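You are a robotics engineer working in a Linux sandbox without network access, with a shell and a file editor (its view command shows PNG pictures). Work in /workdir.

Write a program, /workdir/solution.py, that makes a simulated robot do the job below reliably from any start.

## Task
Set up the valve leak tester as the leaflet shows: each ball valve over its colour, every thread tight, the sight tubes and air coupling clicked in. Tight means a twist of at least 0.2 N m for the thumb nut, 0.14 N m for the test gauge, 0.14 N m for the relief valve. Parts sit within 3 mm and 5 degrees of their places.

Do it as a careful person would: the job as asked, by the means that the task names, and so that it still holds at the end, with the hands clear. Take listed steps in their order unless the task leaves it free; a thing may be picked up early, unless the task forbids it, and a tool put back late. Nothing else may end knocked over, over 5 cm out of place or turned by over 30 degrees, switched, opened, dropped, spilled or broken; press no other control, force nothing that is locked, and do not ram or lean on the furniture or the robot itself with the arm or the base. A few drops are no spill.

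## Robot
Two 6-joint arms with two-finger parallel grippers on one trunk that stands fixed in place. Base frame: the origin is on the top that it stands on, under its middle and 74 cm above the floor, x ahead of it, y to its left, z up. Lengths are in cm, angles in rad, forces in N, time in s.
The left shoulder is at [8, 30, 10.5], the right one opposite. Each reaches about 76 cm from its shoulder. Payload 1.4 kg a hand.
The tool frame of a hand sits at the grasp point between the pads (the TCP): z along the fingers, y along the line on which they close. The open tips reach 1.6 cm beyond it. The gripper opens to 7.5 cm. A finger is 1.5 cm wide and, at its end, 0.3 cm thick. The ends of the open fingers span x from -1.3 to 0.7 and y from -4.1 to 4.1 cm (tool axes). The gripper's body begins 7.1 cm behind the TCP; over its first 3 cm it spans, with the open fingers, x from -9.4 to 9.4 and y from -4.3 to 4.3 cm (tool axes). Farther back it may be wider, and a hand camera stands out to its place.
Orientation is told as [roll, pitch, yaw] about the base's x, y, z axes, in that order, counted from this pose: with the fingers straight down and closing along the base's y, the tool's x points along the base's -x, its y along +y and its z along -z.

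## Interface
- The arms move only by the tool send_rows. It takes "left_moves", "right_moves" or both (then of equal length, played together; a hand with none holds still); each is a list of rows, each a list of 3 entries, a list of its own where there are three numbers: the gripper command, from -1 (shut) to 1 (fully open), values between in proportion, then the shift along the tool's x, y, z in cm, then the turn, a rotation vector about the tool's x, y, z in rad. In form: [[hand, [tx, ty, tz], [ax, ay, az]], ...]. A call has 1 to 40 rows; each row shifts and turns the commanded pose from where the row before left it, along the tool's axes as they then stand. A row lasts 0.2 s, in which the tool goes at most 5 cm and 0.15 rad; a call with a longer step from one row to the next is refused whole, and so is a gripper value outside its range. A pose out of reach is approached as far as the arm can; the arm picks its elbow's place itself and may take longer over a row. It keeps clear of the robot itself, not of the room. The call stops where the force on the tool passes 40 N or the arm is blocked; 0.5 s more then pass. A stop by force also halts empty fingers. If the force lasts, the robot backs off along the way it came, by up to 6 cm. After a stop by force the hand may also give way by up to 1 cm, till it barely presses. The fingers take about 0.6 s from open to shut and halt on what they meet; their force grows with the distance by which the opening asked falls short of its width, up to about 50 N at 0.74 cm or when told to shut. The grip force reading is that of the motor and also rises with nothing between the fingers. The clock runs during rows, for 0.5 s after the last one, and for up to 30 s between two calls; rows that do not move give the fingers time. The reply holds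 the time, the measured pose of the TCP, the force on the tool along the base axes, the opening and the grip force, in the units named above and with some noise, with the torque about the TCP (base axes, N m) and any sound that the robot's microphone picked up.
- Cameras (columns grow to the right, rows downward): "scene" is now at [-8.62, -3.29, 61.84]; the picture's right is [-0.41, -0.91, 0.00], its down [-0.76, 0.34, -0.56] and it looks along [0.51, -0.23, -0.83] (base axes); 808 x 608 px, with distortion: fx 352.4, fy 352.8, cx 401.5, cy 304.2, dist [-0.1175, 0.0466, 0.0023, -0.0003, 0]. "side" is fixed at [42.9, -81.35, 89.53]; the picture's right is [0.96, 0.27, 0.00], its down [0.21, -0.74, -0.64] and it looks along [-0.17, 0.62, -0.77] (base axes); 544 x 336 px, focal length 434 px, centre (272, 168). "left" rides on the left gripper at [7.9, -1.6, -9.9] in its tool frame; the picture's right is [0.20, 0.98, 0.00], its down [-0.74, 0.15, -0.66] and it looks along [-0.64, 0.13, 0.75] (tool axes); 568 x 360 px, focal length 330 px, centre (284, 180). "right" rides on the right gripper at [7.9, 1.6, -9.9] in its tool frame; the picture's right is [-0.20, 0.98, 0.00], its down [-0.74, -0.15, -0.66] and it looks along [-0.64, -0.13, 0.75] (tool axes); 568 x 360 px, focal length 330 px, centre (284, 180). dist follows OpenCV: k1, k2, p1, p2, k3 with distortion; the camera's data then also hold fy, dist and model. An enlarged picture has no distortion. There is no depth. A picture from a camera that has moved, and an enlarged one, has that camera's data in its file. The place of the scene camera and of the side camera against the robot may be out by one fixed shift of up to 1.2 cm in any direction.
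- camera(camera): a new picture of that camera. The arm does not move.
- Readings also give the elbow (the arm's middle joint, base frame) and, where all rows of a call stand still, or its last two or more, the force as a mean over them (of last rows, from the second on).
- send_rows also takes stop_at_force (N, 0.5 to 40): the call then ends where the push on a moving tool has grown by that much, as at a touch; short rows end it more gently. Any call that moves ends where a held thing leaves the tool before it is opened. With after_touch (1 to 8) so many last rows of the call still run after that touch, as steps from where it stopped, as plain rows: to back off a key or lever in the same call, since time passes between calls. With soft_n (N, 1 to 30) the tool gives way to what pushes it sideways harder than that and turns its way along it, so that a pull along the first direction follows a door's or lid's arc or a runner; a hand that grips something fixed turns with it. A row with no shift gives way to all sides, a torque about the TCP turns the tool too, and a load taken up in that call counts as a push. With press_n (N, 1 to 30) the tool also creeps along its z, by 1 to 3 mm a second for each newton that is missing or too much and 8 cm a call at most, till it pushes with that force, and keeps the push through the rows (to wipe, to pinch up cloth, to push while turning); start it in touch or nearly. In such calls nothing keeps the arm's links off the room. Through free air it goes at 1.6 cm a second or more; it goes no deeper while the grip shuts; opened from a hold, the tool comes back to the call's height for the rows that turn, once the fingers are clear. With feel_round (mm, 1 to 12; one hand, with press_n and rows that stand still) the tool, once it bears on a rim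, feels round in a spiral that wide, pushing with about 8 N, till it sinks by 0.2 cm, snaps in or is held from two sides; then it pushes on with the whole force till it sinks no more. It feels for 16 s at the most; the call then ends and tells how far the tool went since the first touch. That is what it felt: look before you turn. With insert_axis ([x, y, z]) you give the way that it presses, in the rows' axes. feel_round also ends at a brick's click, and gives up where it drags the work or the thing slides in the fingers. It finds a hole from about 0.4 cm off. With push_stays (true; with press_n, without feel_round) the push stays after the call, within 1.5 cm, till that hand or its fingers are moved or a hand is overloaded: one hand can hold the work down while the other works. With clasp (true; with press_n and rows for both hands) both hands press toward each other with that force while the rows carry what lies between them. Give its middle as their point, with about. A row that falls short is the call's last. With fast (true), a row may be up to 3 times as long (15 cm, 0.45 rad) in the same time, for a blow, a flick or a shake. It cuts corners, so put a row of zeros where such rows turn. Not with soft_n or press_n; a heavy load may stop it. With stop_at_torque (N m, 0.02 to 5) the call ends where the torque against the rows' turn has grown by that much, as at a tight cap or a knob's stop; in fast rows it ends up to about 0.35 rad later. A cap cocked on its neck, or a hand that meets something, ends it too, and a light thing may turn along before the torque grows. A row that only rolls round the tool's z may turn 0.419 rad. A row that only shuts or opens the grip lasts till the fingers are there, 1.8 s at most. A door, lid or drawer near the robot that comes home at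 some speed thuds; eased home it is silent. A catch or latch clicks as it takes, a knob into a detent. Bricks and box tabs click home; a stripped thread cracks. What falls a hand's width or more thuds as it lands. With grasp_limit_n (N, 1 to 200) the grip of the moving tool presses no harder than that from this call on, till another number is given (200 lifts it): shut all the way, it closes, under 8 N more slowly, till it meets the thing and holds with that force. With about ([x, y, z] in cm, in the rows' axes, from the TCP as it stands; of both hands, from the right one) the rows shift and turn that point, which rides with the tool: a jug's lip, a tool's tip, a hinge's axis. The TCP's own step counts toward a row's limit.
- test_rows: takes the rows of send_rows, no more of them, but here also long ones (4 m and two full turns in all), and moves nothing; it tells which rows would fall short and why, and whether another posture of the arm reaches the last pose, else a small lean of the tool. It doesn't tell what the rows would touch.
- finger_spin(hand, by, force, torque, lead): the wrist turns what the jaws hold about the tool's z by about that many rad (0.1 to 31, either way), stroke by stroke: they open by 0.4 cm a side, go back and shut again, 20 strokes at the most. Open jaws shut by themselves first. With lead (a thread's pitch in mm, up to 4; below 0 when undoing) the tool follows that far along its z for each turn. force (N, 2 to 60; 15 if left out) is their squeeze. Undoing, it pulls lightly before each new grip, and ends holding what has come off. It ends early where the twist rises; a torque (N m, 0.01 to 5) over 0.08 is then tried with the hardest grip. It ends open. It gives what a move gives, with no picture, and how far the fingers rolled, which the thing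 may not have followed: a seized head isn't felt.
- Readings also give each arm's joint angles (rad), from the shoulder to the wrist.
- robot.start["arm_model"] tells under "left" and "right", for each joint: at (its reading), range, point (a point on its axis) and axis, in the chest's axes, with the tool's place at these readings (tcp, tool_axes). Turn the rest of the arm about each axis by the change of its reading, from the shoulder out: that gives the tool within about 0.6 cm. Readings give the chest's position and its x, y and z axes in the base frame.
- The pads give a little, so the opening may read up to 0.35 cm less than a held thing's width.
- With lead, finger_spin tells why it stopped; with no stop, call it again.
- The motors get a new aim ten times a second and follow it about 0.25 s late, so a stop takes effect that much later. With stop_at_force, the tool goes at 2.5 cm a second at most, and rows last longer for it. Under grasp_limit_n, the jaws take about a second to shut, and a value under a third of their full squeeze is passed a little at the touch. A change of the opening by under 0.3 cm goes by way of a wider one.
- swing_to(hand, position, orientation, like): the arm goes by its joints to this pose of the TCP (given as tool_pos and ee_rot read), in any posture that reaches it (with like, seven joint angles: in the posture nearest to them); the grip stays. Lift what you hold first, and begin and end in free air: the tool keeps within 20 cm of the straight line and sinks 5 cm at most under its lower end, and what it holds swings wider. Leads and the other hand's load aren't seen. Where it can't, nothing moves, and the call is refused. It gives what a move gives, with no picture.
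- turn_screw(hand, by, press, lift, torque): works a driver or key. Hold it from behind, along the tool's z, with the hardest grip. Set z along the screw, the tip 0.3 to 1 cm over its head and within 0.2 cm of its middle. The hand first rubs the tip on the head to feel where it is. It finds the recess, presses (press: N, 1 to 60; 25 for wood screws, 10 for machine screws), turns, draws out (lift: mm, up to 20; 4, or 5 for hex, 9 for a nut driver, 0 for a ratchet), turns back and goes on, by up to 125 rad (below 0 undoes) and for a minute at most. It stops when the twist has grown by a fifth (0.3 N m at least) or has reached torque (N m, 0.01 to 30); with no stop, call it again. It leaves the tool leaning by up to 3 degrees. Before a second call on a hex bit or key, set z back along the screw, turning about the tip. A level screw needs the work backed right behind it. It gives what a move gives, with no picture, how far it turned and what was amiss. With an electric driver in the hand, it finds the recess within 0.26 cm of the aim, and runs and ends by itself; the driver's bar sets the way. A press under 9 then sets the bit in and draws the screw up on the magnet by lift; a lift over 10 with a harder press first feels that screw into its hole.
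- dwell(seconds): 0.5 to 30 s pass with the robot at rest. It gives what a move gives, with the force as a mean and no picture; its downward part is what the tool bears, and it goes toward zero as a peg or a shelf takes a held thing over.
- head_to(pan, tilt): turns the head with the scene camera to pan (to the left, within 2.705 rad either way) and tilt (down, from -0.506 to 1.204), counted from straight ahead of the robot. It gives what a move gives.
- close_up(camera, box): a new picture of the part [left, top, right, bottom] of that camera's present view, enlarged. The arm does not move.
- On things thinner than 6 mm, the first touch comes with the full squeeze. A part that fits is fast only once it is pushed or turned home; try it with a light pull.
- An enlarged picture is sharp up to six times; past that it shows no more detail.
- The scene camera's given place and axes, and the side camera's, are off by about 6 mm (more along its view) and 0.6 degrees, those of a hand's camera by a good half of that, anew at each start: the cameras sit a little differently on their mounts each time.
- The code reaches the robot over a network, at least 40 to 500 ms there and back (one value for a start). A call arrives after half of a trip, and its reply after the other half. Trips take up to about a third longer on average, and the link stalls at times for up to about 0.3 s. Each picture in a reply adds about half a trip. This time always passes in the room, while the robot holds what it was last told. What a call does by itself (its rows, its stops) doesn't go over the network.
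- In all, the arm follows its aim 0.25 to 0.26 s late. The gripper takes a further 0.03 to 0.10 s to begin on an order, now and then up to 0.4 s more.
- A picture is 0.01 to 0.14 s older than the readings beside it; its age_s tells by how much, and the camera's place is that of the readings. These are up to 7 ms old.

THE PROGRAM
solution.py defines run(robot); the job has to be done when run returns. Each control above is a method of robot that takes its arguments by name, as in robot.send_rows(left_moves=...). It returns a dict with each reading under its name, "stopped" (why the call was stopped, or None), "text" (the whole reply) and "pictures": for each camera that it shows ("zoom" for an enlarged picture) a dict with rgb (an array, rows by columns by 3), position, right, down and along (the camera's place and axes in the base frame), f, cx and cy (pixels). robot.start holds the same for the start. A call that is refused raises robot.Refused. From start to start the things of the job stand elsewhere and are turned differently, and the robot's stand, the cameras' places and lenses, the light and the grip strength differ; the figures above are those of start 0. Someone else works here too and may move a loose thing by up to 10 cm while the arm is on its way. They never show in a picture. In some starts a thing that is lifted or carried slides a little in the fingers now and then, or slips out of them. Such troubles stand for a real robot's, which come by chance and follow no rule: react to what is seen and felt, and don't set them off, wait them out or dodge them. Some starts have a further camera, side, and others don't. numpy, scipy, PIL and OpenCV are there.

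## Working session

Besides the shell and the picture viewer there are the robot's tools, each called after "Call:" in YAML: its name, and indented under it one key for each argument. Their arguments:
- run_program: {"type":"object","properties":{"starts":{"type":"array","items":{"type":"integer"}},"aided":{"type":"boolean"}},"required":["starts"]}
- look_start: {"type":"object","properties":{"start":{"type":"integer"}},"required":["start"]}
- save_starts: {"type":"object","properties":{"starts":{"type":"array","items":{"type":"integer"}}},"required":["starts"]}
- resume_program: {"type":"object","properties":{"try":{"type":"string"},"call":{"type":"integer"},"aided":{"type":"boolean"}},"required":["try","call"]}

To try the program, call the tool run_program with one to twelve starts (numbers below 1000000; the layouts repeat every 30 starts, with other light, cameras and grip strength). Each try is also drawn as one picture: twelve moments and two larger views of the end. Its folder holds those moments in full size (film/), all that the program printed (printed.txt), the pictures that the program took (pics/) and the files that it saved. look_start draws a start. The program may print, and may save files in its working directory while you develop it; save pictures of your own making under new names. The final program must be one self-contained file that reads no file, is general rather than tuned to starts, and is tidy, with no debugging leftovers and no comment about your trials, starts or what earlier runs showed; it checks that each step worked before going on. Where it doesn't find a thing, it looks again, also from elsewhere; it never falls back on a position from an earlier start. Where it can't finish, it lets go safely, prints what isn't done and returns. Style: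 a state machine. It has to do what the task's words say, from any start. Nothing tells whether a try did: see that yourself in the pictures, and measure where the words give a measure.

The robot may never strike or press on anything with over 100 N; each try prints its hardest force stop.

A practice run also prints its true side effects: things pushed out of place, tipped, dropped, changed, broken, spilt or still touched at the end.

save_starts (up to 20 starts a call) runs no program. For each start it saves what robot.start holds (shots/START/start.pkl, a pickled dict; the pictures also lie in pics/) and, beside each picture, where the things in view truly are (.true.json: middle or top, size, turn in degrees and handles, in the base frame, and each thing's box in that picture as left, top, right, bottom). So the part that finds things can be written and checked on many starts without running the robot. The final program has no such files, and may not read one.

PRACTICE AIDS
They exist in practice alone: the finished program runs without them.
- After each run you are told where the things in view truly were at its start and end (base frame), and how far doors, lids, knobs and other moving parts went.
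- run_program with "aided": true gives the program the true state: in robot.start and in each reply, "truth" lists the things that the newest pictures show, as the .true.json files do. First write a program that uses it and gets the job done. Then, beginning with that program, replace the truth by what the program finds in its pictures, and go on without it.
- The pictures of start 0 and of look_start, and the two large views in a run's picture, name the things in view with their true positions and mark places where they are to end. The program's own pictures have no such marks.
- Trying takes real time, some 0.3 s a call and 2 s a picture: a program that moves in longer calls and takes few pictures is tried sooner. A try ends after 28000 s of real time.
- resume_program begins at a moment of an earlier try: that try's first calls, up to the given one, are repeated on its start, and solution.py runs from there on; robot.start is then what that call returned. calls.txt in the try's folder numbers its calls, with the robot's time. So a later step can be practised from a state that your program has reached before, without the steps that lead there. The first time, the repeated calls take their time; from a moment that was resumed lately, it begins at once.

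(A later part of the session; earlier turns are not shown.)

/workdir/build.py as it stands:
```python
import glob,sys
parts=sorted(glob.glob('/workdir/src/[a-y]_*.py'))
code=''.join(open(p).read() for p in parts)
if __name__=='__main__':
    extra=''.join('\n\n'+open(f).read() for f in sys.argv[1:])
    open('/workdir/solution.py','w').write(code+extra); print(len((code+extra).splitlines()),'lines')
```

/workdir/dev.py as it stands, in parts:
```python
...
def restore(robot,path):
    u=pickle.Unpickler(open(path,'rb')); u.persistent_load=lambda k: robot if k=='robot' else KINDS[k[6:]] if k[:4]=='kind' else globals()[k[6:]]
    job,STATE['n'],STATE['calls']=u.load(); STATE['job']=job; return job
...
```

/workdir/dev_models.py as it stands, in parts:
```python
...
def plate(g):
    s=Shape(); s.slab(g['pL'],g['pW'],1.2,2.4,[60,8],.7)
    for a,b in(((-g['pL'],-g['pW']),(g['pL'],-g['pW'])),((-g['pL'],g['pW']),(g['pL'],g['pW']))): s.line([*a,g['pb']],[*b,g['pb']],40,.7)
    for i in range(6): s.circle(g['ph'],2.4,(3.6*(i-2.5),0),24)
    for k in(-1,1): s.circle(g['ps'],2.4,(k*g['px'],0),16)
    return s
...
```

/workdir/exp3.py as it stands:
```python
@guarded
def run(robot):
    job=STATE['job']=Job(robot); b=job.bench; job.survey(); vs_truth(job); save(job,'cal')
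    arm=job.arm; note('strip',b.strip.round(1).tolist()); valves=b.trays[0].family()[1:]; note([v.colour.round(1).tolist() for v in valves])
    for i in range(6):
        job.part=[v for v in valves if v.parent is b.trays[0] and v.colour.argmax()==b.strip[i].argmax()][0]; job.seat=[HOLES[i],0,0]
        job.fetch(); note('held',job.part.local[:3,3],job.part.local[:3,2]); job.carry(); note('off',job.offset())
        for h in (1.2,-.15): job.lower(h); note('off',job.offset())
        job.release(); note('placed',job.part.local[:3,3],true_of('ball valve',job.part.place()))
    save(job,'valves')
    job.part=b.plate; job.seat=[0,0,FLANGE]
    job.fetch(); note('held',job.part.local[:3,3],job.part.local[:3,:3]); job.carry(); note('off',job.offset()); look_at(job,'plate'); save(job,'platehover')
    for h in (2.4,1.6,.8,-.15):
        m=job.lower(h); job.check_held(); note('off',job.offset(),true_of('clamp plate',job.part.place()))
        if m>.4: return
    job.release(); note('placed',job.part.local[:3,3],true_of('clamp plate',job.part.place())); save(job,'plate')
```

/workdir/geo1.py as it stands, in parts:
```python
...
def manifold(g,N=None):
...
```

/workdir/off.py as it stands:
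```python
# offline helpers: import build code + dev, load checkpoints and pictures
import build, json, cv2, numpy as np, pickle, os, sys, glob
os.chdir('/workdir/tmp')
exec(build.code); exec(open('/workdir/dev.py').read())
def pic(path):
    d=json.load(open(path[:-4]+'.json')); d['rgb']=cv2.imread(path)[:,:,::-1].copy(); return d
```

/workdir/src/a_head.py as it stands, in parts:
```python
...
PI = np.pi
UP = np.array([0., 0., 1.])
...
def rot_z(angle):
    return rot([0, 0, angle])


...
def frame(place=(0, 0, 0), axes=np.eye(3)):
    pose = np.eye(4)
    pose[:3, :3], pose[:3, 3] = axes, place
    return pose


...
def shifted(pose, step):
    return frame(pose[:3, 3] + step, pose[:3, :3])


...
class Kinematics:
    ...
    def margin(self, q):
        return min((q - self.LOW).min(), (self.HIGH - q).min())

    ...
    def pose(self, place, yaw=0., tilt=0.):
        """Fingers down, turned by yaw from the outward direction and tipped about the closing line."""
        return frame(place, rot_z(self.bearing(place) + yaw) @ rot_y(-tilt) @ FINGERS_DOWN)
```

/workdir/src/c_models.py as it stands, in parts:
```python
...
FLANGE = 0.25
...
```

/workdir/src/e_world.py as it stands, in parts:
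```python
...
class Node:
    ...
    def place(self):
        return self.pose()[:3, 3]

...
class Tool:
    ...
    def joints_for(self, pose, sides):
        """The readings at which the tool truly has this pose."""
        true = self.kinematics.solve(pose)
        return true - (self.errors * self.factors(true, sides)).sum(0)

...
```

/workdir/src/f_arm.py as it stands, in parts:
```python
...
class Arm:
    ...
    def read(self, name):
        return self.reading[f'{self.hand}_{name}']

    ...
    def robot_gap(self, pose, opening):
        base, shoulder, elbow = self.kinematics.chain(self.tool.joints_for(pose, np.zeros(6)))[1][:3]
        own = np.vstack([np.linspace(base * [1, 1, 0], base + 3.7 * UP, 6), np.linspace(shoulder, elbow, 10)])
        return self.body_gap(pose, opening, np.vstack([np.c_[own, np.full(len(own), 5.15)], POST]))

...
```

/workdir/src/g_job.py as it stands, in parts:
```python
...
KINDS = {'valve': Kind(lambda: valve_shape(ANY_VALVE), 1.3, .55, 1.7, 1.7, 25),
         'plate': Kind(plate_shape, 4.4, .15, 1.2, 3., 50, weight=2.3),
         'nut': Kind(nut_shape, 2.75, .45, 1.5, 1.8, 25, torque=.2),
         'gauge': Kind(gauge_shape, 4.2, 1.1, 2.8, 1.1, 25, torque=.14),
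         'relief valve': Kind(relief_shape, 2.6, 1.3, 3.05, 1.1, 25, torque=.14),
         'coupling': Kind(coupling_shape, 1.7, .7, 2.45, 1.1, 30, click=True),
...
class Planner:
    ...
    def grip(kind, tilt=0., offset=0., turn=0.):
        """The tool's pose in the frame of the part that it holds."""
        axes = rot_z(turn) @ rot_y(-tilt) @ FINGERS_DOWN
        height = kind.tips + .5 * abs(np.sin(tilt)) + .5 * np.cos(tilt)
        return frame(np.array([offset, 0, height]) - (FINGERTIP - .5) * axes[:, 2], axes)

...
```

View /workdir/tmp/m.jpg

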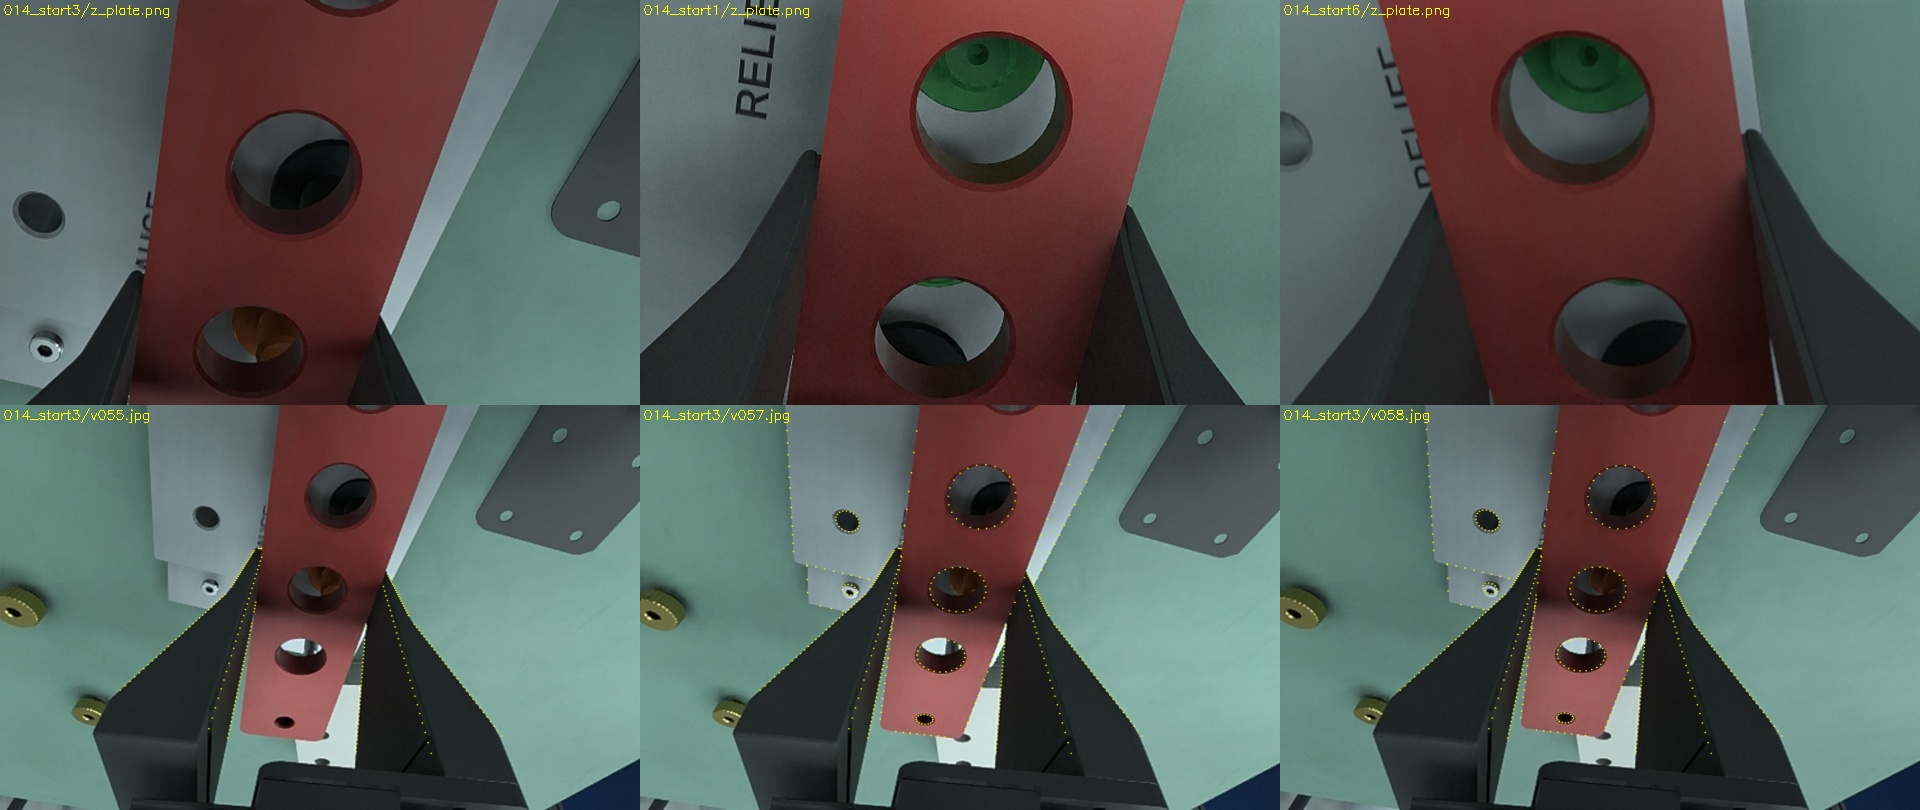

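```bash
cd /workdir/runs/014_start3; ls film; python3 - <<'E'
import cv2,glob,numpy as np
fs=sorted(glob.glob('film/*'))
im=cv2.imread([f for f in fs if 'end' in f or '11' in f or '12' in f][0]); print(im.shape)
f=cv2.imread('film.png'); a=f[600:,:640]
b=cv2.imread(sorted(glob.glob('v05*.jpg'))[3]); c=cv2.imread(sorted(glob.glob('v05*.jpg'))[2])
h,w=im.shape[:2]; a=cv2.resize(im[int(h*.2):int(h*.7),int(w*.15):int(w*.65)],(900,720),interpolation=cv2.INTER_CUBIC)
cv2.imwrite('../../tmp/m.jpg',np.hstack([a,b]))
E
grep "fit 5[2345]" log.txt
```

```text
00_0s.png
01_12s.png
02_30s.png
03_54s.png
04_74s.png
05_94s.png
06_111s.png
07_134s.png
08_162s.png
09_204s.png
10_245s.png
11_281s.png
(400, 640, 3)
[126 253] fit 52 plate 1 0.850 rate [  0.85   1.   148.  ] moved [ 0.03  0.16 -0.05] 0.0s
[126 253] fit 52 manifold 7 0.830 rate [  0.83   1.   126.  ] moved [ 0.01  0.01 -0.08] 0.1s
[128 260] fit 53 plate 1 0.000 rate [  0.42   0.96 148.  ] moved [0. 0. 0.] 0.0s
[128 260] fit 53 manifold 7 0.780 rate [ 0.78  1.   72.  ] moved [ 0.05 -0.16  0.06] 0.1s
[130 263] fit 54 plate 1 0.670 rate [  0.67   0.94 148.  ] moved [ 0.01 -0.01 -0.01] 0.0s
[130 263] fit 54 manifold 7 0.800 rate [ 0.8  1.  78. ] moved [ 0.04 -0.05  0.03] 0.1s
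```

View /workdir/tmp/m.jpg

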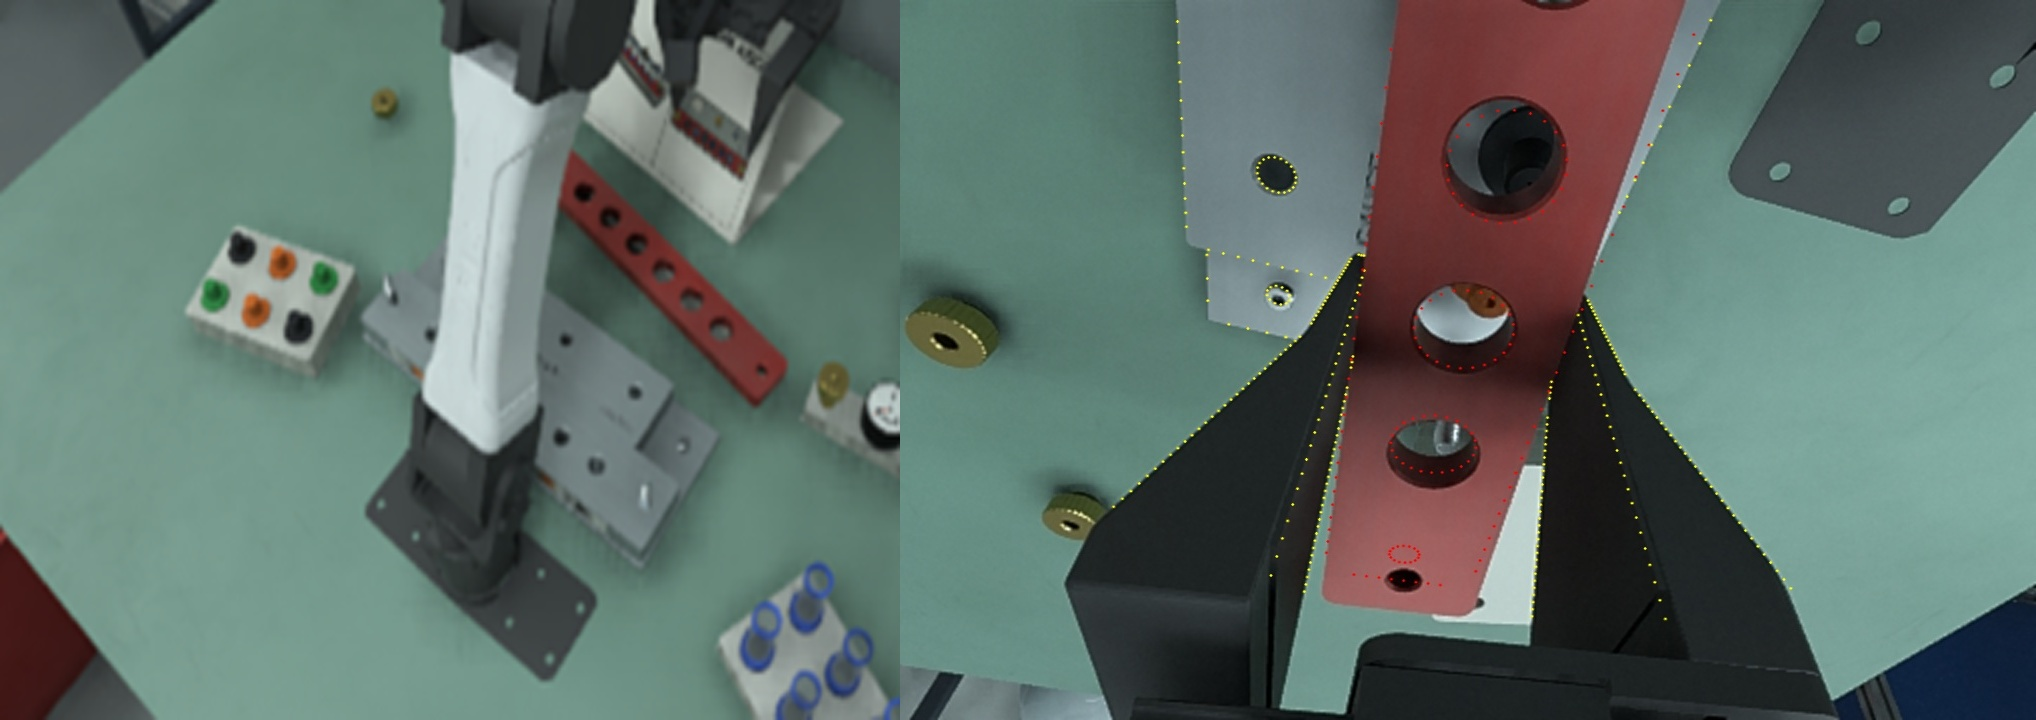

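```bash
cd /workdir; cat > t7.py <<'E'
exec(open('/workdir/off.py').read())
job=restore(None,glob.glob('/workdir/runs/014_start3/ck_*_valves.pkl')[0]); b=job.bench; arm=job.arm; P=job.planner
print(b.manifold.place(),(arm.tool.errors*1000).round())
seat=b.manifold.pose()@frame([0,0,FLANGE]); pl=b.plate.pose()
if pl[:3,0]@seat[:3,0]<0: pl=pl@frame(axes=rot_z(PI))
for turn in (0,PI):
  for off in (-3.6,-1.8,0,1.8,3.6):
    o=[]
    for tilt in (-.9,-.75,-.6,-.45,-.3,0,.3,.45,.6,.75,.9):
        g=P.grip(KINDS['plate'],tilt,off,turn); m=lambda p: arm.kinematics.margin(arm.tool.joints_for(p@g,np.zeros(6)))
        ok=min(m(seat),m(shifted(seat,4*UP)))>.05; ok2=m(pl)>.05
        o.append(f"{min(arm.robot_gap(shifted(seat,h*UP)@g,5.) for h in (0,4)):5.1f}{' ' if ok2 else '*'}" if ok else '   -- ')
    print(round(turn),f'{off:5}',''.join(o))
E
python3 t7.py; sed -n 1,200p t_self2.py | head -40
```

```text
[16.572 33.866  2.785] [[ -7.  18. -14. -21.  -9. -22.]
 [  0.  12.  -1.   5.   4.   0.]
 [ -2.   1.  -0.  -1.  -2.  -1.]
 [  0.  -2.  -2.   2.   7.  -1.]]
0  -3.6  -3.5  -3.6  -3.7  -3.8  -3.9  -3.8    --    --    --    --    -- 
0  -1.8  -3.3  -3.4  -3.5  -3.7  -3.8  -3.9    --    --    --    --    -- 
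0     0  -3.1  -3.3  -3.4  -3.5  -3.7  -3.9    --    --    --    --    -- 
0   1.8  -2.5  -2.7  -3.2  -3.4  -3.6  -3.9    --    --    --    --    -- 
0   3.6  -1.4  -1.6  -2.3  -3.0  -3.4  -3.8  -3.7    --    --    --    -- 
3  -3.6    --    --   4.5   3.9   3.0   1.1  -0.7  -1.6  -2.6  -3.5    -- 
3  -1.8    --    --   3.0   2.2   1.3  -0.5  -2.1  -2.9  -3.5    --    -- 
3     0    --    --   1.4   0.5  -0.3  -2.0  -3.4  -3.8    --    --    -- 
3   1.8    --   0.3  -0.2  -1.1  -1.9  -3.3  -3.9    --    --    --    -- 
3   3.6    --  -1.1  -1.7  -2.5  -3.1  -3.7  -3.8    --    --    --    -- 
import build; exec(build.code); import pickle,re
from scipy.optimize import least_squares
np.set_printoptions(suppress=True,linewidth=200)
o=pickle.load(open('runs/008_start3/self.pkl','rb')); K=Kinematics('left'); B=[]
for tag,g,P,t in o:
    m=re.search(r'row (\d+): ([^;]*);',t)
    if m and 'body' in m.group(2) and int(m.group(1))>1 and tag[0]=='base': i=int(m.group(1))-1; T=frame((P[i][:3,3]+P[i-1][:3,3])/2,P[i][:3,:3]); B.append((tag,inverse(T),K.chain(K.solve(T))[1]))
def boxd(P,lo,hi): d=np.maximum(np.array(lo)-P,P-hi); return norm(d.clip(0))+np.minimum(d.max(-1),0)
def gap(x,Ti,pts):
    a=np.array([[6+x[11],30,z] for z in np.linspace(0,x[9],6)]); b=pts[1]+np.linspace(0,1,10)[:,None]*(pts[2]-pts[1])
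    P=apply(Ti,np.vstack([a,b])); r=np.r_[[x[8]]*6,[x[10]]*10]
    return min((boxd(P,[x[0],-x[2],x[12]],[x[1],x[2],x[3]])-r).min(),(norm(P-x[4:7])-r-x[7]).min(),(boxd(P,[-4.8,-4,-7],[.7,4,-3])-r).min())
x0=np.array([-8.7,-.1,9.4,-7.1,9,-1.6,-11,2,3.5,8,2.5,0,-11]); sd=np.array([1,1,.5,.3,2,1,2,1,1,3,1,1,1]); rng=np.random.default_rng(0); best=None
for k in range(5):
    s=least_squares(lambda x:np.r_[[gap(x,a,b)/.25 for _,a,b in B],(x-x0)/sd],x0+rng.normal(size=13)*sd*.5*(k>0),loss='soft_l1',max_nfev=25); r=np.array([gap(s.x,a,b) for _,a,b in B]); print(round(s.cost),np.round(s.x,1),round(r.std(),2),np.round(np.percentile(r,[0,5,50,95,100]),2))
```

```bash
cd /workdir; ls; wc -l src/*.py dev.py exp3.py off.py build.py; cat src/a_head.py src/b_shape.py
```

```text
base0.py
base1.py
build.py
cal1.py
cal2.py
col0.py
dev.py
dev_fit.py
dev_fit2.py
dev_models.py
exp1.py
exp2.py
exp3.py
exp_self.py
fin1.py
fin2.py
geo1.py
geo2.py
kin0.py
lag0.py
lag1.py
mont.py
off.py
pics
runs
shots
solution.py
src
start0
t1.py
t2.py
t3.py
t4.py
t5.py
t6.py
t7.py
t_col.py
t_find.py
t_self.py
t_self2.py
tmp
truth.py
vis0.py
  157 src/a_head.py
  116 src/b_shape.py
  129 src/c_models.py
  127 src/d_view.py
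  315 src/e_world.py
  220 src/f_arm.py
  302 src/g_job.py
  142 src/h_job.py
   73 dev.py
   16 exp3.py
    6 off.py
    6 build.py
 1609 total
"""Sets up the valve leak tester: valves, clamp plate, thumb nuts, fittings, sight tubes.

Lengths are in cm, angles in rad, forces in N.  Every thing has a small edge and colour
model.  A Kalman filter fits these models to the pictures and, along with the places of
the things, learns how far the arm and its camera are from what the motors read.
"""
from itertools import product

import cv2
import numpy as np
from scipy.spatial import ConvexHull
from scipy.spatial.transform import Rotation

PI = np.pi
UP = np.array([0., 0., 1.])
FINGERS_DOWN = np.diag([-1., 1., -1.])


# ---------------------------------------------------------------- frames

def rot(vector):
    return cv2.Rodrigues(np.asarray(vector, float))[0]


def rot_x(angle):
    return rot([angle, 0, 0])


def rot_y(angle):
    return rot([0, angle, 0])


def rot_z(angle):
    return rot([0, 0, angle])


def turn_of(matrix):
    return Rotation.from_matrix(matrix).as_rotvec()


def frame(place=(0, 0, 0), axes=np.eye(3)):
    pose = np.eye(4)
    pose[:3, :3], pose[:3, 3] = axes, place
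    return pose


def inverse(pose):
    return frame(-pose[:3, :3].T @ pose[:3, 3], pose[:3, :3].T)


def apply(pose, points):
    return np.asarray(points, float) @ pose[:3, :3].T + pose[:3, 3]


def shifted(pose, step):
    return frame(pose[:3, 3] + step, pose[:3, :3])


def norm(vector):
    return np.linalg.norm(vector, axis=-1)


def unit(vector):
    return vector / (norm(vector)[..., None] + 1e-12)


def lean_of(pose):
    """Angle between the z axis of a pose and the vertical."""
    return np.arccos(np.clip(pose[2, 2], -1, 1))


# ---------------------------------------------------------------- kinematics

class Kinematics:
    """Joints: yaw, shoulder, elbow, wrist pitch, wrist yaw, roll; alike for both arms."""
    LOW = np.array([-2.58, -1.535, 0.30, -1.535, 0.035, -2.059])
    HIGH = np.array([2.58, 2.059, 3.054, 1.535, 3.106, 2.059])
    WRIST_TO_TCP = np.array([-4.4, 0, -16.63])
    GIVE = 1 / np.array([8000, 8000, 8000, 1000, 1000, 1000])
    LINK_MASSES = (1.3, 1.0, 0.45, 0.4, 0.7)

    def __init__(self, hand):
        self.side = 1. if hand == 'left' else -1.
        self.base = np.array([6, 30 * self.side, 10.5])

    def from_reading(self, angles):
        q = np.array(angles, float)[[0, 1, 3, 4, 5, 6]]
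        q[0] *= -self.side
        q[4] = self.side * (q[4] - PI / 2) + PI / 2
        q[5] *= self.side
        return q

    def chain(self, q):
        """The tool's pose, and a point and the axis of each joint."""
        column = rot_z(q[0])
        shoulder = self.base + column @ [2, 0, 0]
        upper = column @ rot_y(q[1])
        elbow = shoulder + upper @ [0, 0, 26.4]
        fore = upper @ rot_y(q[2] - PI / 2)
        pitch = elbow + fore @ [24.5, 0, 6.0]
        link = fore @ rot_y(q[3] - PI / 2)
        wrist = pitch + link @ [0, 0, -7.4]
        hand = link @ rot_x(q[4] - PI / 2) @ rot_z(q[5])
        tool = frame(wrist + hand @ self.WRIST_TO_TCP, hand @ FINGERS_DOWN)
        points = np.array([self.base, shoulder, elbow, pitch, wrist, wrist])
        axes = np.array([UP, column[:, 1], column[:, 1], column[:, 1], link[:, 0], hand[:, 2]])
        return tool, points, axes

    def forward(self, q):
        return self.chain(q)[0]

    def solve(self, tool):
        """Joint angles for a pose; the elbow falls below its range if the pose is too far."""
        hand = tool[:3, :3] @ FINGERS_DOWN
        wrist = tool[:3, 3] - hand @ self.WRIST_TO_TCP - self.base
        yaw = np.arctan2(wrist[1], wrist[0])
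        local = rot_z(-yaw) @ hand
        pitch = np.arctan2(local[0, 2], local[2, 2])
        out = np.hypot(wrist[0], wrist[1]) - 2 + 7.4 * np.sin(pitch)
        high = wrist[2] + 7.4 * np.cos(pitch)
        upper, fore = 26.4, np.hypot(24.5, 6)
        bend = np.arccos(np.clip((out ** 2 + high ** 2 - upper ** 2 - fore ** 2) / (2 * upper * fore), -1, 1))
        shoulder = np.arctan2(out, high) - np.arctan2(fore * np.sin(bend), upper + fore * np.cos(bend))
        elbow = bend + np.arctan2(6, 24.5)
        return np.array([yaw, shoulder, elbow, pitch + PI - shoulder - elbow,
                         PI / 2 - np.arcsin(np.clip(local[1, 2], -1, 1)), np.arctan2(local[1, 0], local[1, 1])])

    def margin(self, q):
        return min((q - self.LOW).min(), (self.HIGH - q).min())

    def weight_torques(self, q):
        tool, points, axes = self.chain(q)
        centres = [(points[1] + points[2]) / 2, (points[2] + points[3]) / 2, points[3], points[4],
                   apply(tool, [-3, 0, -9])]
        torques = np.zeros(6)
        for link, (mass, centre) in enumerate(zip(self.LINK_MASSES, centres)):
            lever = (np.cross(centre - points, -0.098 * mass * UP) * axes).sum(1)
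            torques[:link + 2] += lever[:link + 2]
        return torques

    def yielding(self, q, force, point):
        """How far the soft joints give way to an upward force on a point of the tool."""
        tool, points, axes = self.chain(q)
        return self.GIVE * force * np.cross(axes, apply(tool, point) - points)[:, 2]

    def bearing(self, place):
        return np.arctan2(place[1] - self.base[1], place[0] - self.base[0])

    def distance(self, place):
        return norm(np.asarray(place)[:2] - self.base[:2])

    def around(self, bearing, distance, height):
        return np.array([self.base[0] + distance * np.cos(bearing), self.base[1] + distance * np.sin(bearing), height])

    def pose(self, place, yaw=0., tilt=0.):
        """Fingers down, turned by yaw from the outward direction and tipped about the closing line."""
        return frame(place, rot_z(self.bearing(place) + yaw) @ rot_y(-tilt) @ FINGERS_DOWN)


# ---------------------------------------------------------------- models of the things

MAT, GREY, BLACK, ORANGE, GREEN, BLUE, RED, BRASS, ANY_VALVE = range(9)
VALVE_COLOURS = {BLACK: 'black', ORANGE: 'orange', GREEN: 'green'}


def ring(radius, height, centre=(0, 0), count=24):
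    angle = (np.arange(count) + .5) * 2 * PI / count
    outward = np.c_[np.cos(angle), np.sin(angle), np.zeros(count)]
    return outward * radius + [*centre, height], outward


class Shape:
    """Edges, coloured spots and solids of one rigid thing, in its own frame."""

    def __init__(self):
        self.edges = np.zeros((0, 9))     # point, direction, side from which it shows
        self.spots = np.zeros((0, 7))     # point, side from which it shows, colour
        self.walls = []                   # cylinders whose outline shows: x, y, radius, bottom, top
        self.drums = []                   # cylinders that hide what lies behind
        self.bumps = np.zeros((0, 3))     # points that the gripper has to keep away from
        self.blocks = []                  # convex solids, as planes

    def add_edges(self, points, direction, side=(0, 0, 0)):
        self.edges = np.vstack([self.edges, np.hstack(np.broadcast_arrays(points, direction, side))])
        self.bumps = np.vstack([self.bumps, points[::2]])

    def add_spots(self, points, colour, side=UP):
        points, side = np.broadcast_arrays(np.atleast_2d(points), side)
        self.spots = np.vstack([self.spots, np.c_[points, side, np.full(len(points), colour)]])

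    def line(self, start, end, count, trim=.4):
        start, end = np.array(start, float), np.array(end, float)
        along = trim + (np.arange(count) + .5) / count * (norm(end - start) - 2 * trim)
        self.add_edges(start + along[:, None] * unit(end - start), unit(end - start))

    def outline(self, corners, height, counts, trim=.4):
        for start, end, count in zip(corners, corners[1:] + corners[:1], counts):
            self.line([*start, height], [*end, height], count, trim)

    def circle(self, radius, height, centre=(0, 0), count=20, facing=0):
        points, outward = ring(radius, height, centre, count)
        self.add_edges(points, np.cross(UP, outward), outward * facing)

    def solid(self, corners):
        planes = np.unique(np.round(ConvexHull(corners).equations, 5), axis=0)
        self.blocks.append(planes + [0, 0, 0, .03])

    def box(self, xs, ys, zs):
        self.solid([(x, y, z) for x in xs for y in ys for z in zs])

    def slab(self, half_length, half_width, bottom, top, counts, trim):
        corners = [(-half_length, -half_width), (half_length, -half_width),
                   (half_length, half_width), (-half_length, half_width)]
        self.outline(corners, top, counts * 2, trim)
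        self.box((-half_length, half_length), (-half_width, half_width), (bottom, top))

    def drum(self, radius, bottom, top, colour=None, centre=(0, 0), count=24, solid=True, rims=(1, 0)):
        """A cylinder; of each rim the near half (1), far half (-1), all (0) or nothing (None) shows."""
        self.walls.append((*centre, radius, bottom, top))
        self.bumps = np.vstack([self.bumps] + [ring(radius, height, centre, 10)[0] for height in np.arange(top, bottom, -1)])
        if solid:
            self.drums.append((*centre, radius - .03, bottom + .02, top - .02))
        for height, facing in zip((bottom, top), rims):
            if facing is not None:
                self.circle(radius, height, centre, count, facing)
        if colour is not None:
            points, outward = ring(radius, (bottom + top) / 2, centre, 12)
            self.add_spots(points, colour, outward)

    def face(self, radius, height, colour, centre=(0, 0), count=10):
        self.add_spots(ring(radius, height, centre, count)[0], colour)

    def edges_from(self, eye):
        """All edges as seen from a point, with the outlines of the cylinders."""
        edges = [self.edges]
        for x, y, radius, bottom, top in self.walls:
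            to_eye = eye[:2] - [x, y]
            spread = np.arccos(min(1., radius / (norm(to_eye) + 1e-9)))
            count = 1 if top - bottom < .55 else 5
            heights = bottom + (np.arange(count) + 1) / (count + 1) * (top - bottom)
            for angle in np.arctan2(to_eye[1], to_eye[0]) + np.array([-spread, spread]):
                edges.append([[x + radius * np.cos(angle), y + radius * np.sin(angle), z, 0, 0, 1, 0, 0, 0]
                              for z in heights])
        return np.vstack(edges)

    def hides(self, eye, points):
        """Which of the points lie behind this shape, seen from the eye."""
        rays = points - eye + 1e-9
        hidden = np.zeros(len(points), bool)
        for planes in self.blocks:
            slope = rays @ planes[:, :3].T
            reach = -(planes[:, :3] @ eye + planes[:, 3]) / slope
            hidden |= np.where(slope < 0, reach, 0).max(1).clip(0) < np.where(slope > 0, reach, 1).min(1).clip(None, 1)
        for x, y, radius, bottom, top in self.drums:
            offset, square = eye[:2] - [x, y], (rays[:, :2] ** 2).sum(1)
            middle = -(rays[:, :2] @ offset) / square
            half = np.sqrt((middle ** 2 - (offset @ offset - radius ** 2) / square).clip(0))
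            levels = (np.array([[bottom], [top]]) - eye[2]) / rays[:, 2]
            hidden |= np.maximum(middle - half, levels.min(0)).clip(0) < np.minimum(middle + half, levels.max(0)).clip(None, 1)
        return hidden


class Balls(Shape):
    """A part of the robot, as far as it hides things: rows of x, y, z and radius."""

    def __init__(self, balls):
        super().__init__()
        self.balls = balls

    def hides(self, eye, points):
        rays, centres = points - eye, self.balls[:, :3] - eye
        shares = (rays @ centres.T / (rays ** 2).sum(1)[:, None]).clip(0, 1)
        return (norm(shares[..., None] * rays[:, None] - centres) < self.balls[:, 3]).any(1)
```

```bash
cd /workdir; cat src/c_models.py src/d_view.py
```

```text
BLOCK_TOP = 2.8
HOLES = [3.6 * (i - 2.5) for i in range(6)]
STUDS = (-13.8, 13.8)
PORTS = {'gauge': (-7.8, 6.4), 'relief valve': (1.0, 6.4), 'coupling': (8.4, 6.4)}
FLANGE = 0.25
PLATE_THICKNESS = 1.2


def manifold_shape():
    """Origin: on the top face, amid the six holes; x towards the air port, y towards the ports."""
    shape = Shape()
    shape.outline([(-15.45, -2.82), (15.45, -2.82), (15.45, 2.82), (10.83, 2.82), (10.83, 8.87),
                   (-10.83, 8.87), (-10.83, 2.82), (-15.45, 2.82)], 0, (60, 12, 9, 12, 44, 12, 9, 12))
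    shape.outline([(-15.63, -2.97), (15.63, -2.97), (15.63, 9.03), (-15.63, 9.03)], -2.07, (0, 16, 30, 16))
    shape.box((-15.45, 15.45), (-2.82, 2.82), (-BLOCK_TOP, 0))
    shape.box((-10.83, 10.83), (0, 8.87), (-BLOCK_TOP, 0))
    for x in HOLES:
        shape.circle(.64, 0, (x, 0))
    for port in PORTS.values():
        shape.circle(.52, 0, port)
    for x in STUDS:
        shape.drum(.385, 0, 3.0, centre=(x, 0), count=12, rims=(1, None))
        shape.circle(.4, -1.77, (np.sign(x) * 13.46, 6.5), 12)
    shape.add_spots([(x, y, 0) for x in np.linspace(-14.5, 14.5, 9) for y in (-2, 2)], GREY)
    shape.add_spots([(x, y, 0) for x in np.linspace(-10, 10, 7) for y in (4.5, 8)], GREY)
    shape.add_spots([(x, y, -2) for x in (-14.7, 14.7) for y in (5, 8.3)], GREY)
    return shape


def plate_shape():
    """Origin: in the middle of the underside."""
    shape = Shape()
    shape.slab(15.2, 2.2, 0, PLATE_THICKNESS, (50, 8), .7)
    for x in HOLES:
        shape.circle(1.025, PLATE_THICKNESS, (x, 0), 24)
    for x in STUDS:
        shape.circle(.43, PLATE_THICKNESS, (x, 0), 16)
    shape.add_spots([(x, y, PLATE_THICKNESS) for x in np.linspace(-14.4, 14.4, 9) for y in (-1.5, 1.5)], RED)
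    return shape


def tray_shape(half_length, half_width, height, pockets):
    """Origin: in the middle of the top face."""
    shape = Shape()
    shape.slab(half_length, half_width, -height, 0, (26, int(4 * half_width)), .6)
    spots = np.array([(x, y, 0) for x in np.linspace(-1, 1, 7) * (half_length - .45)
                      for y in np.linspace(-1, 1, 5 if half_width > 3 else 2) * (half_width - .4)])
    shape.add_spots([spot for spot in spots if norm(np.array(pockets) - spot[:2]).min() > 1.7], GREY)
    return shape


def valve_shape(colour):
    """The turned parts have their origin on the axis, at the shoulder on which they sit."""
    shape = Shape()
    shape.drum(.58, -1.7, 0, rims=(None, None))
    shape.drum(1.325, 0, .24, count=28, rims=(1, -1))
    shape.drum(.645, .24, 1.58, colour, count=16, rims=(1, None))
    shape.circle(.55, 1.67, count=16, facing=-1)
    shape.circle(.16, 1.67, count=8)
    shape.face(1., .24, colour)
    shape.face(.38, 1.67, colour, count=4)
    return shape


def nut_shape():
    shape = Shape()
    shape.drum(1.4, .63, 1.5, count=32, rims=(1, None))
    shape.circle(1.38, 1.5, count=32, facing=-1)
    shape.circle(.41, 1.5, count=16)
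    shape.face(.88, 1.5, BRASS, count=12)
    return shape


def gauge_shape():
    shape = Shape()
    shape.drum(2.09, .85, 2.8, BLACK, count=40, rims=(1, None))
    shape.circle(2.06, 2.8, count=40, facing=-1)
    shape.circle(1.9, 2.8, count=40)
    shape.face(1.1, 2.8, GREY)
    return shape


def relief_shape():
    shape = Shape()
    shape.drums.append((0, 0, .7, 0, 1.6))
    shape.drum(1.28, 1.57, 2.7, count=32)
    shape.drum(.385, 2.7, 3.02, count=12)
    shape.face(.85, 2.7, BRASS, count=12)
    return shape


def coupling_shape():
    shape = Shape()
    shape.drum(.85, 0, 2.07, count=20)
    shape.drum(.8, 2.12, 2.43, count=20, rims=(None, 0))
    shape.circle(.385, 2.43, count=12)
    shape.face(.58, 2.43, BLUE)
    return shape


def tube_shape():
    shape = Shape()
    shape.drum(1.275, 0, .85, BLUE, count=28, rims=(1, -1))
    shape.drum(1.03, 4.98, 5.28, count=28, solid=False, rims=(1, -1))
    shape.circle(.78, 5.28, count=24, facing=1)
    shape.circle(.78, 4.98, count=24, facing=-1)
    shape.face(.9, 5.2, BLUE, count=12)
    shape.bumps = np.vstack([shape.bumps] + [ring(1., height, count=10)[0] for height in (2, 3, 4)])
    return shape


def finger_shape(side):
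    """In tool axes, y counted from the finger's inner face."""
    def corners(*points):
        return np.array(points) * [1, side, 1]
    tip_out, knee, heel, root = corners((.56, .3, 1.78), (.6, .76, -.92), (.66, 2.47, -5.14), (.66, 2.47, -5.9))
    tip_in, tip_far, slant, back = corners((.56, 0, 1.78), (-.46, 0, 1.78), (-1.7, .02, .5), (-4.81, .22, -3))
    far_out = corners((-.46, .2, 1.78), (-1.7, .4, .5), (-4.81, 1, -3))
    middle_in, root_in = corners((.59, .12, -.92), (.66, .34, -5.9))
    shape = Shape()
    for start, end, count in ((tip_out, knee, 20), (knee, heel, 30), (tip_in, tip_far, 6), (tip_far, slant, 12),
                              (slant, back, 30), (tip_in, root_in, 28)):
        shape.line(start, end, count, .15)
    shape.line(tip_out, tip_in, 3, .07)
    shape.solid([tip_out, knee, middle_in, tip_in, tip_far, slant, *far_out[:2]])
    shape.solid([knee, middle_in, heel, root, root_in, slant, back, *far_out[1:]])
    return shape


# ---------------------------------------------------------------- pictures

def log_colour(rgb):
    """Per pixel: red against green, blue against green, and the brightest channel, as logarithms."""
    level = np.log(rgb.astype(np.float32) + 6)
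    return np.dstack([level[..., 0] - level[..., 1], level[..., 2] - level[..., 1], level.max(2)])


def mat_colour(rgb):
    """The colour of the green bench mat, which serves as this camera's white balance."""
    colours = log_colour(cv2.blur(rgb, (5, 5)))[::3, ::3].reshape(-1, 3)
    greenness = -(colours[:, 0] + colours[:, 1]) / 2
    colours = colours[(greenness > .11) & (greenness < .32) & (colours[:, 2] > 4)]
    if len(colours) < 1500:
        return None
    centre = np.median(colours, 0)
    for _ in range(4):
        spread = norm((colours - centre)[:, :2])
        centre = np.median(colours[spread <= np.percentile(spread, 60)], 0)
    return centre


def ramp(value, zero, one):
    return np.clip((value - zero) / (one - zero), 0, 1)


class View:
    """One picture, freed of distortion, with its colour and edge maps."""

    def __init__(self, picture, mat, eye):
        rgb = picture['rgb']
        self.eye, self.mat = eye, mat
        self.focal = picture['f']
        self.centre = np.array([picture['cx'] - .5, picture['cy'] - .5])
        if picture.get('dist') is not None:
            ideal = np.array([[self.focal, 0, self.centre[0]], [0, self.focal, self.centre[1]], [0, 0, 1]])
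            lens = ideal.copy()
            lens[1, 1] = picture.get('fy', self.focal)
            rgb = cv2.undistort(rgb, lens, np.array(picture['dist'], float), None, ideal)
        self.rgb = rgb
        self.size = np.array(rgb.shape[1::-1])
        self.smooth = cv2.GaussianBlur(np.sqrt(rgb.astype(np.float32) / 255), (0, 0), .7)
        self.colours = self.classify()
        self.edge_maps = None

    @staticmethod
    def given_pose(picture):
        left, _, right = np.linalg.svd(np.array([picture['right'], picture['down'], picture['along']], float).T)
        return frame(picture['position'], left @ right)

    def classify(self):
        red, blue, light = np.moveaxis(log_colour(cv2.GaussianBlur(self.rgb, (0, 0), .8)) - self.mat, 2, 0)
        red, blue = red - .2, blue - .08
        green, tint = -(red + blue) / 2, np.hypot(red, blue)
        maps = {MAT: ramp(np.hypot(red + .2, blue + .08), .16, .08) * ramp(light, -1.2, -.9),
                GREY: ramp(green, .1, .06) * ramp(tint, .3, .2) * ramp(light, -.75, -.5),
                BLACK: ramp(light, -.6, -.85) * ramp(tint, .4, .3),
                ORANGE: ramp(red, .25, .4) * ramp(blue, -.25, -.4),
                GREEN: ramp(green, .28, .42) * ramp(red, -.25, -.4),
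                BLUE: ramp(blue, .15, .35) * ramp(red, .15, 0),
                RED: ramp(red, .35, .6) * ramp(blue, -.45, -.3),
                BRASS: ramp(blue, -.18, -.33) * ramp(red, -.2, -.08) * ramp(red, .45, .3)}
        maps[ANY_VALVE] = np.max([maps[colour] for colour in VALVE_COLOURS], 0)
        return np.array([maps[colour] for colour in sorted(maps)], np.float32)

    def pixels(self, points):
        """Pixels of points that are given in the camera's frame."""
        return points[..., :2] / np.maximum(points[..., 2:], 1e-3) * self.focal + self.centre

    def project(self, points):
        return self.pixels(apply(inverse(self.eye.pose()), points))

    def contains(self, pixels, border=4):
        return ((pixels > border) & (pixels < self.size - 1 - border)).all(-1)

    def colour_at(self, pixels, colours):
        column, row = pixels.round().astype(int).T
        return self.colours[colours, row, column]

    def nearest_edges(self, pixels, normals, spread):
        """For each pixel the offset along its normal to a nearby edge, and a weight of trust."""
        reach = int(np.ceil(2.5 * spread))
        steps = np.arange(-2 * reach - 2, 2 * reach + 3) * .5
        along = normals[:, ::-1] * [1, -1]
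        profile = 0
        for aside in (-1, 0, 1):
            at = (pixels[:, None] + aside * along[:, None] + steps[:, None] * normals[:, None]).astype(np.float32)
            profile = profile + cv2.remap(self.smooth, at[..., 0], at[..., 1], cv2.INTER_LINEAR,
                                          borderMode=cv2.BORDER_REPLICATE) / 3
        slope = profile[:, 2:] - profile[:, :-2]
        strength = np.sqrt(slope.mean(2) ** 2 + 4 * slope.var(2))
        before, here, after = strength[:, :-2], strength[:, 1:-1], strength[:, 2:]
        peak = (here >= before) & (here > after)
        offsets = steps[2:-2] + .25 * peak * (before - after) / np.minimum(before - 2 * here + after, -1e-9)
        weights = peak * here ** 2 / (here ** 2 + .015 ** 2) * np.exp(-.5 * (offsets / spread) ** 2)
        best = np.arange(len(pixels)), weights.argmax(1)
        return offsets[best], weights[best]

    def edge_map(self, direction):
        """How strongly each pixel lies on an edge whose normal has one of eight directions."""
        if self.edge_maps is None:
            dx, dy = (cv2.Sobel(self.smooth, cv2.CV_32F, *order) / 8 for order in ((1, 0), (0, 1)))
            xx, xy, yy = (dx * dx).mean(2), (dx * dy).mean(2), (dy * dy).mean(2)
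            self.edge_maps = []
            for angle in np.arange(8) * PI / 8:
                cos, sin = float(np.cos(angle)), float(np.sin(angle))
                across = (cos * cos * xx + 2 * cos * sin * xy + sin * sin * yy).clip(0)
                edge = (np.sqrt(across) - np.sqrt((xx + yy - across).clip(0))).clip(0)
                self.edge_maps.append(cv2.GaussianBlur(edge / (edge + .01), (0, 0), 1.3))
        return self.edge_maps[direction]

    def best_shift(self, pixels, normals, spots, colours, reach):
        """The shift in the picture at which the given edges and coloured spots match best."""
        def summed(layers, indices, places):
            total = np.zeros((2 * reach + 1,) * 2, np.float32)
            inside = self.contains(places, 0)
            for index in np.unique(indices[inside]):
                layer = np.pad(layers(index), reach)
                for x, y in places[inside & (indices == index)].round().astype(int):
                    total += layer[y:y + 2 * reach + 1, x:x + 2 * reach + 1]
            return total / max(len(places), 1)
        directions = np.round(np.arctan2(normals[:, 1], normals[:, 0]) / PI * 8).astype(int) % 8
        score = summed(self.edge_map, directions, pixels) + .4 * summed(self.colours.__getitem__, colours, spots)
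        row, column = np.unravel_index(score.argmax(), score.shape)
        return np.array([column - reach, row - reach]), score.max()
```

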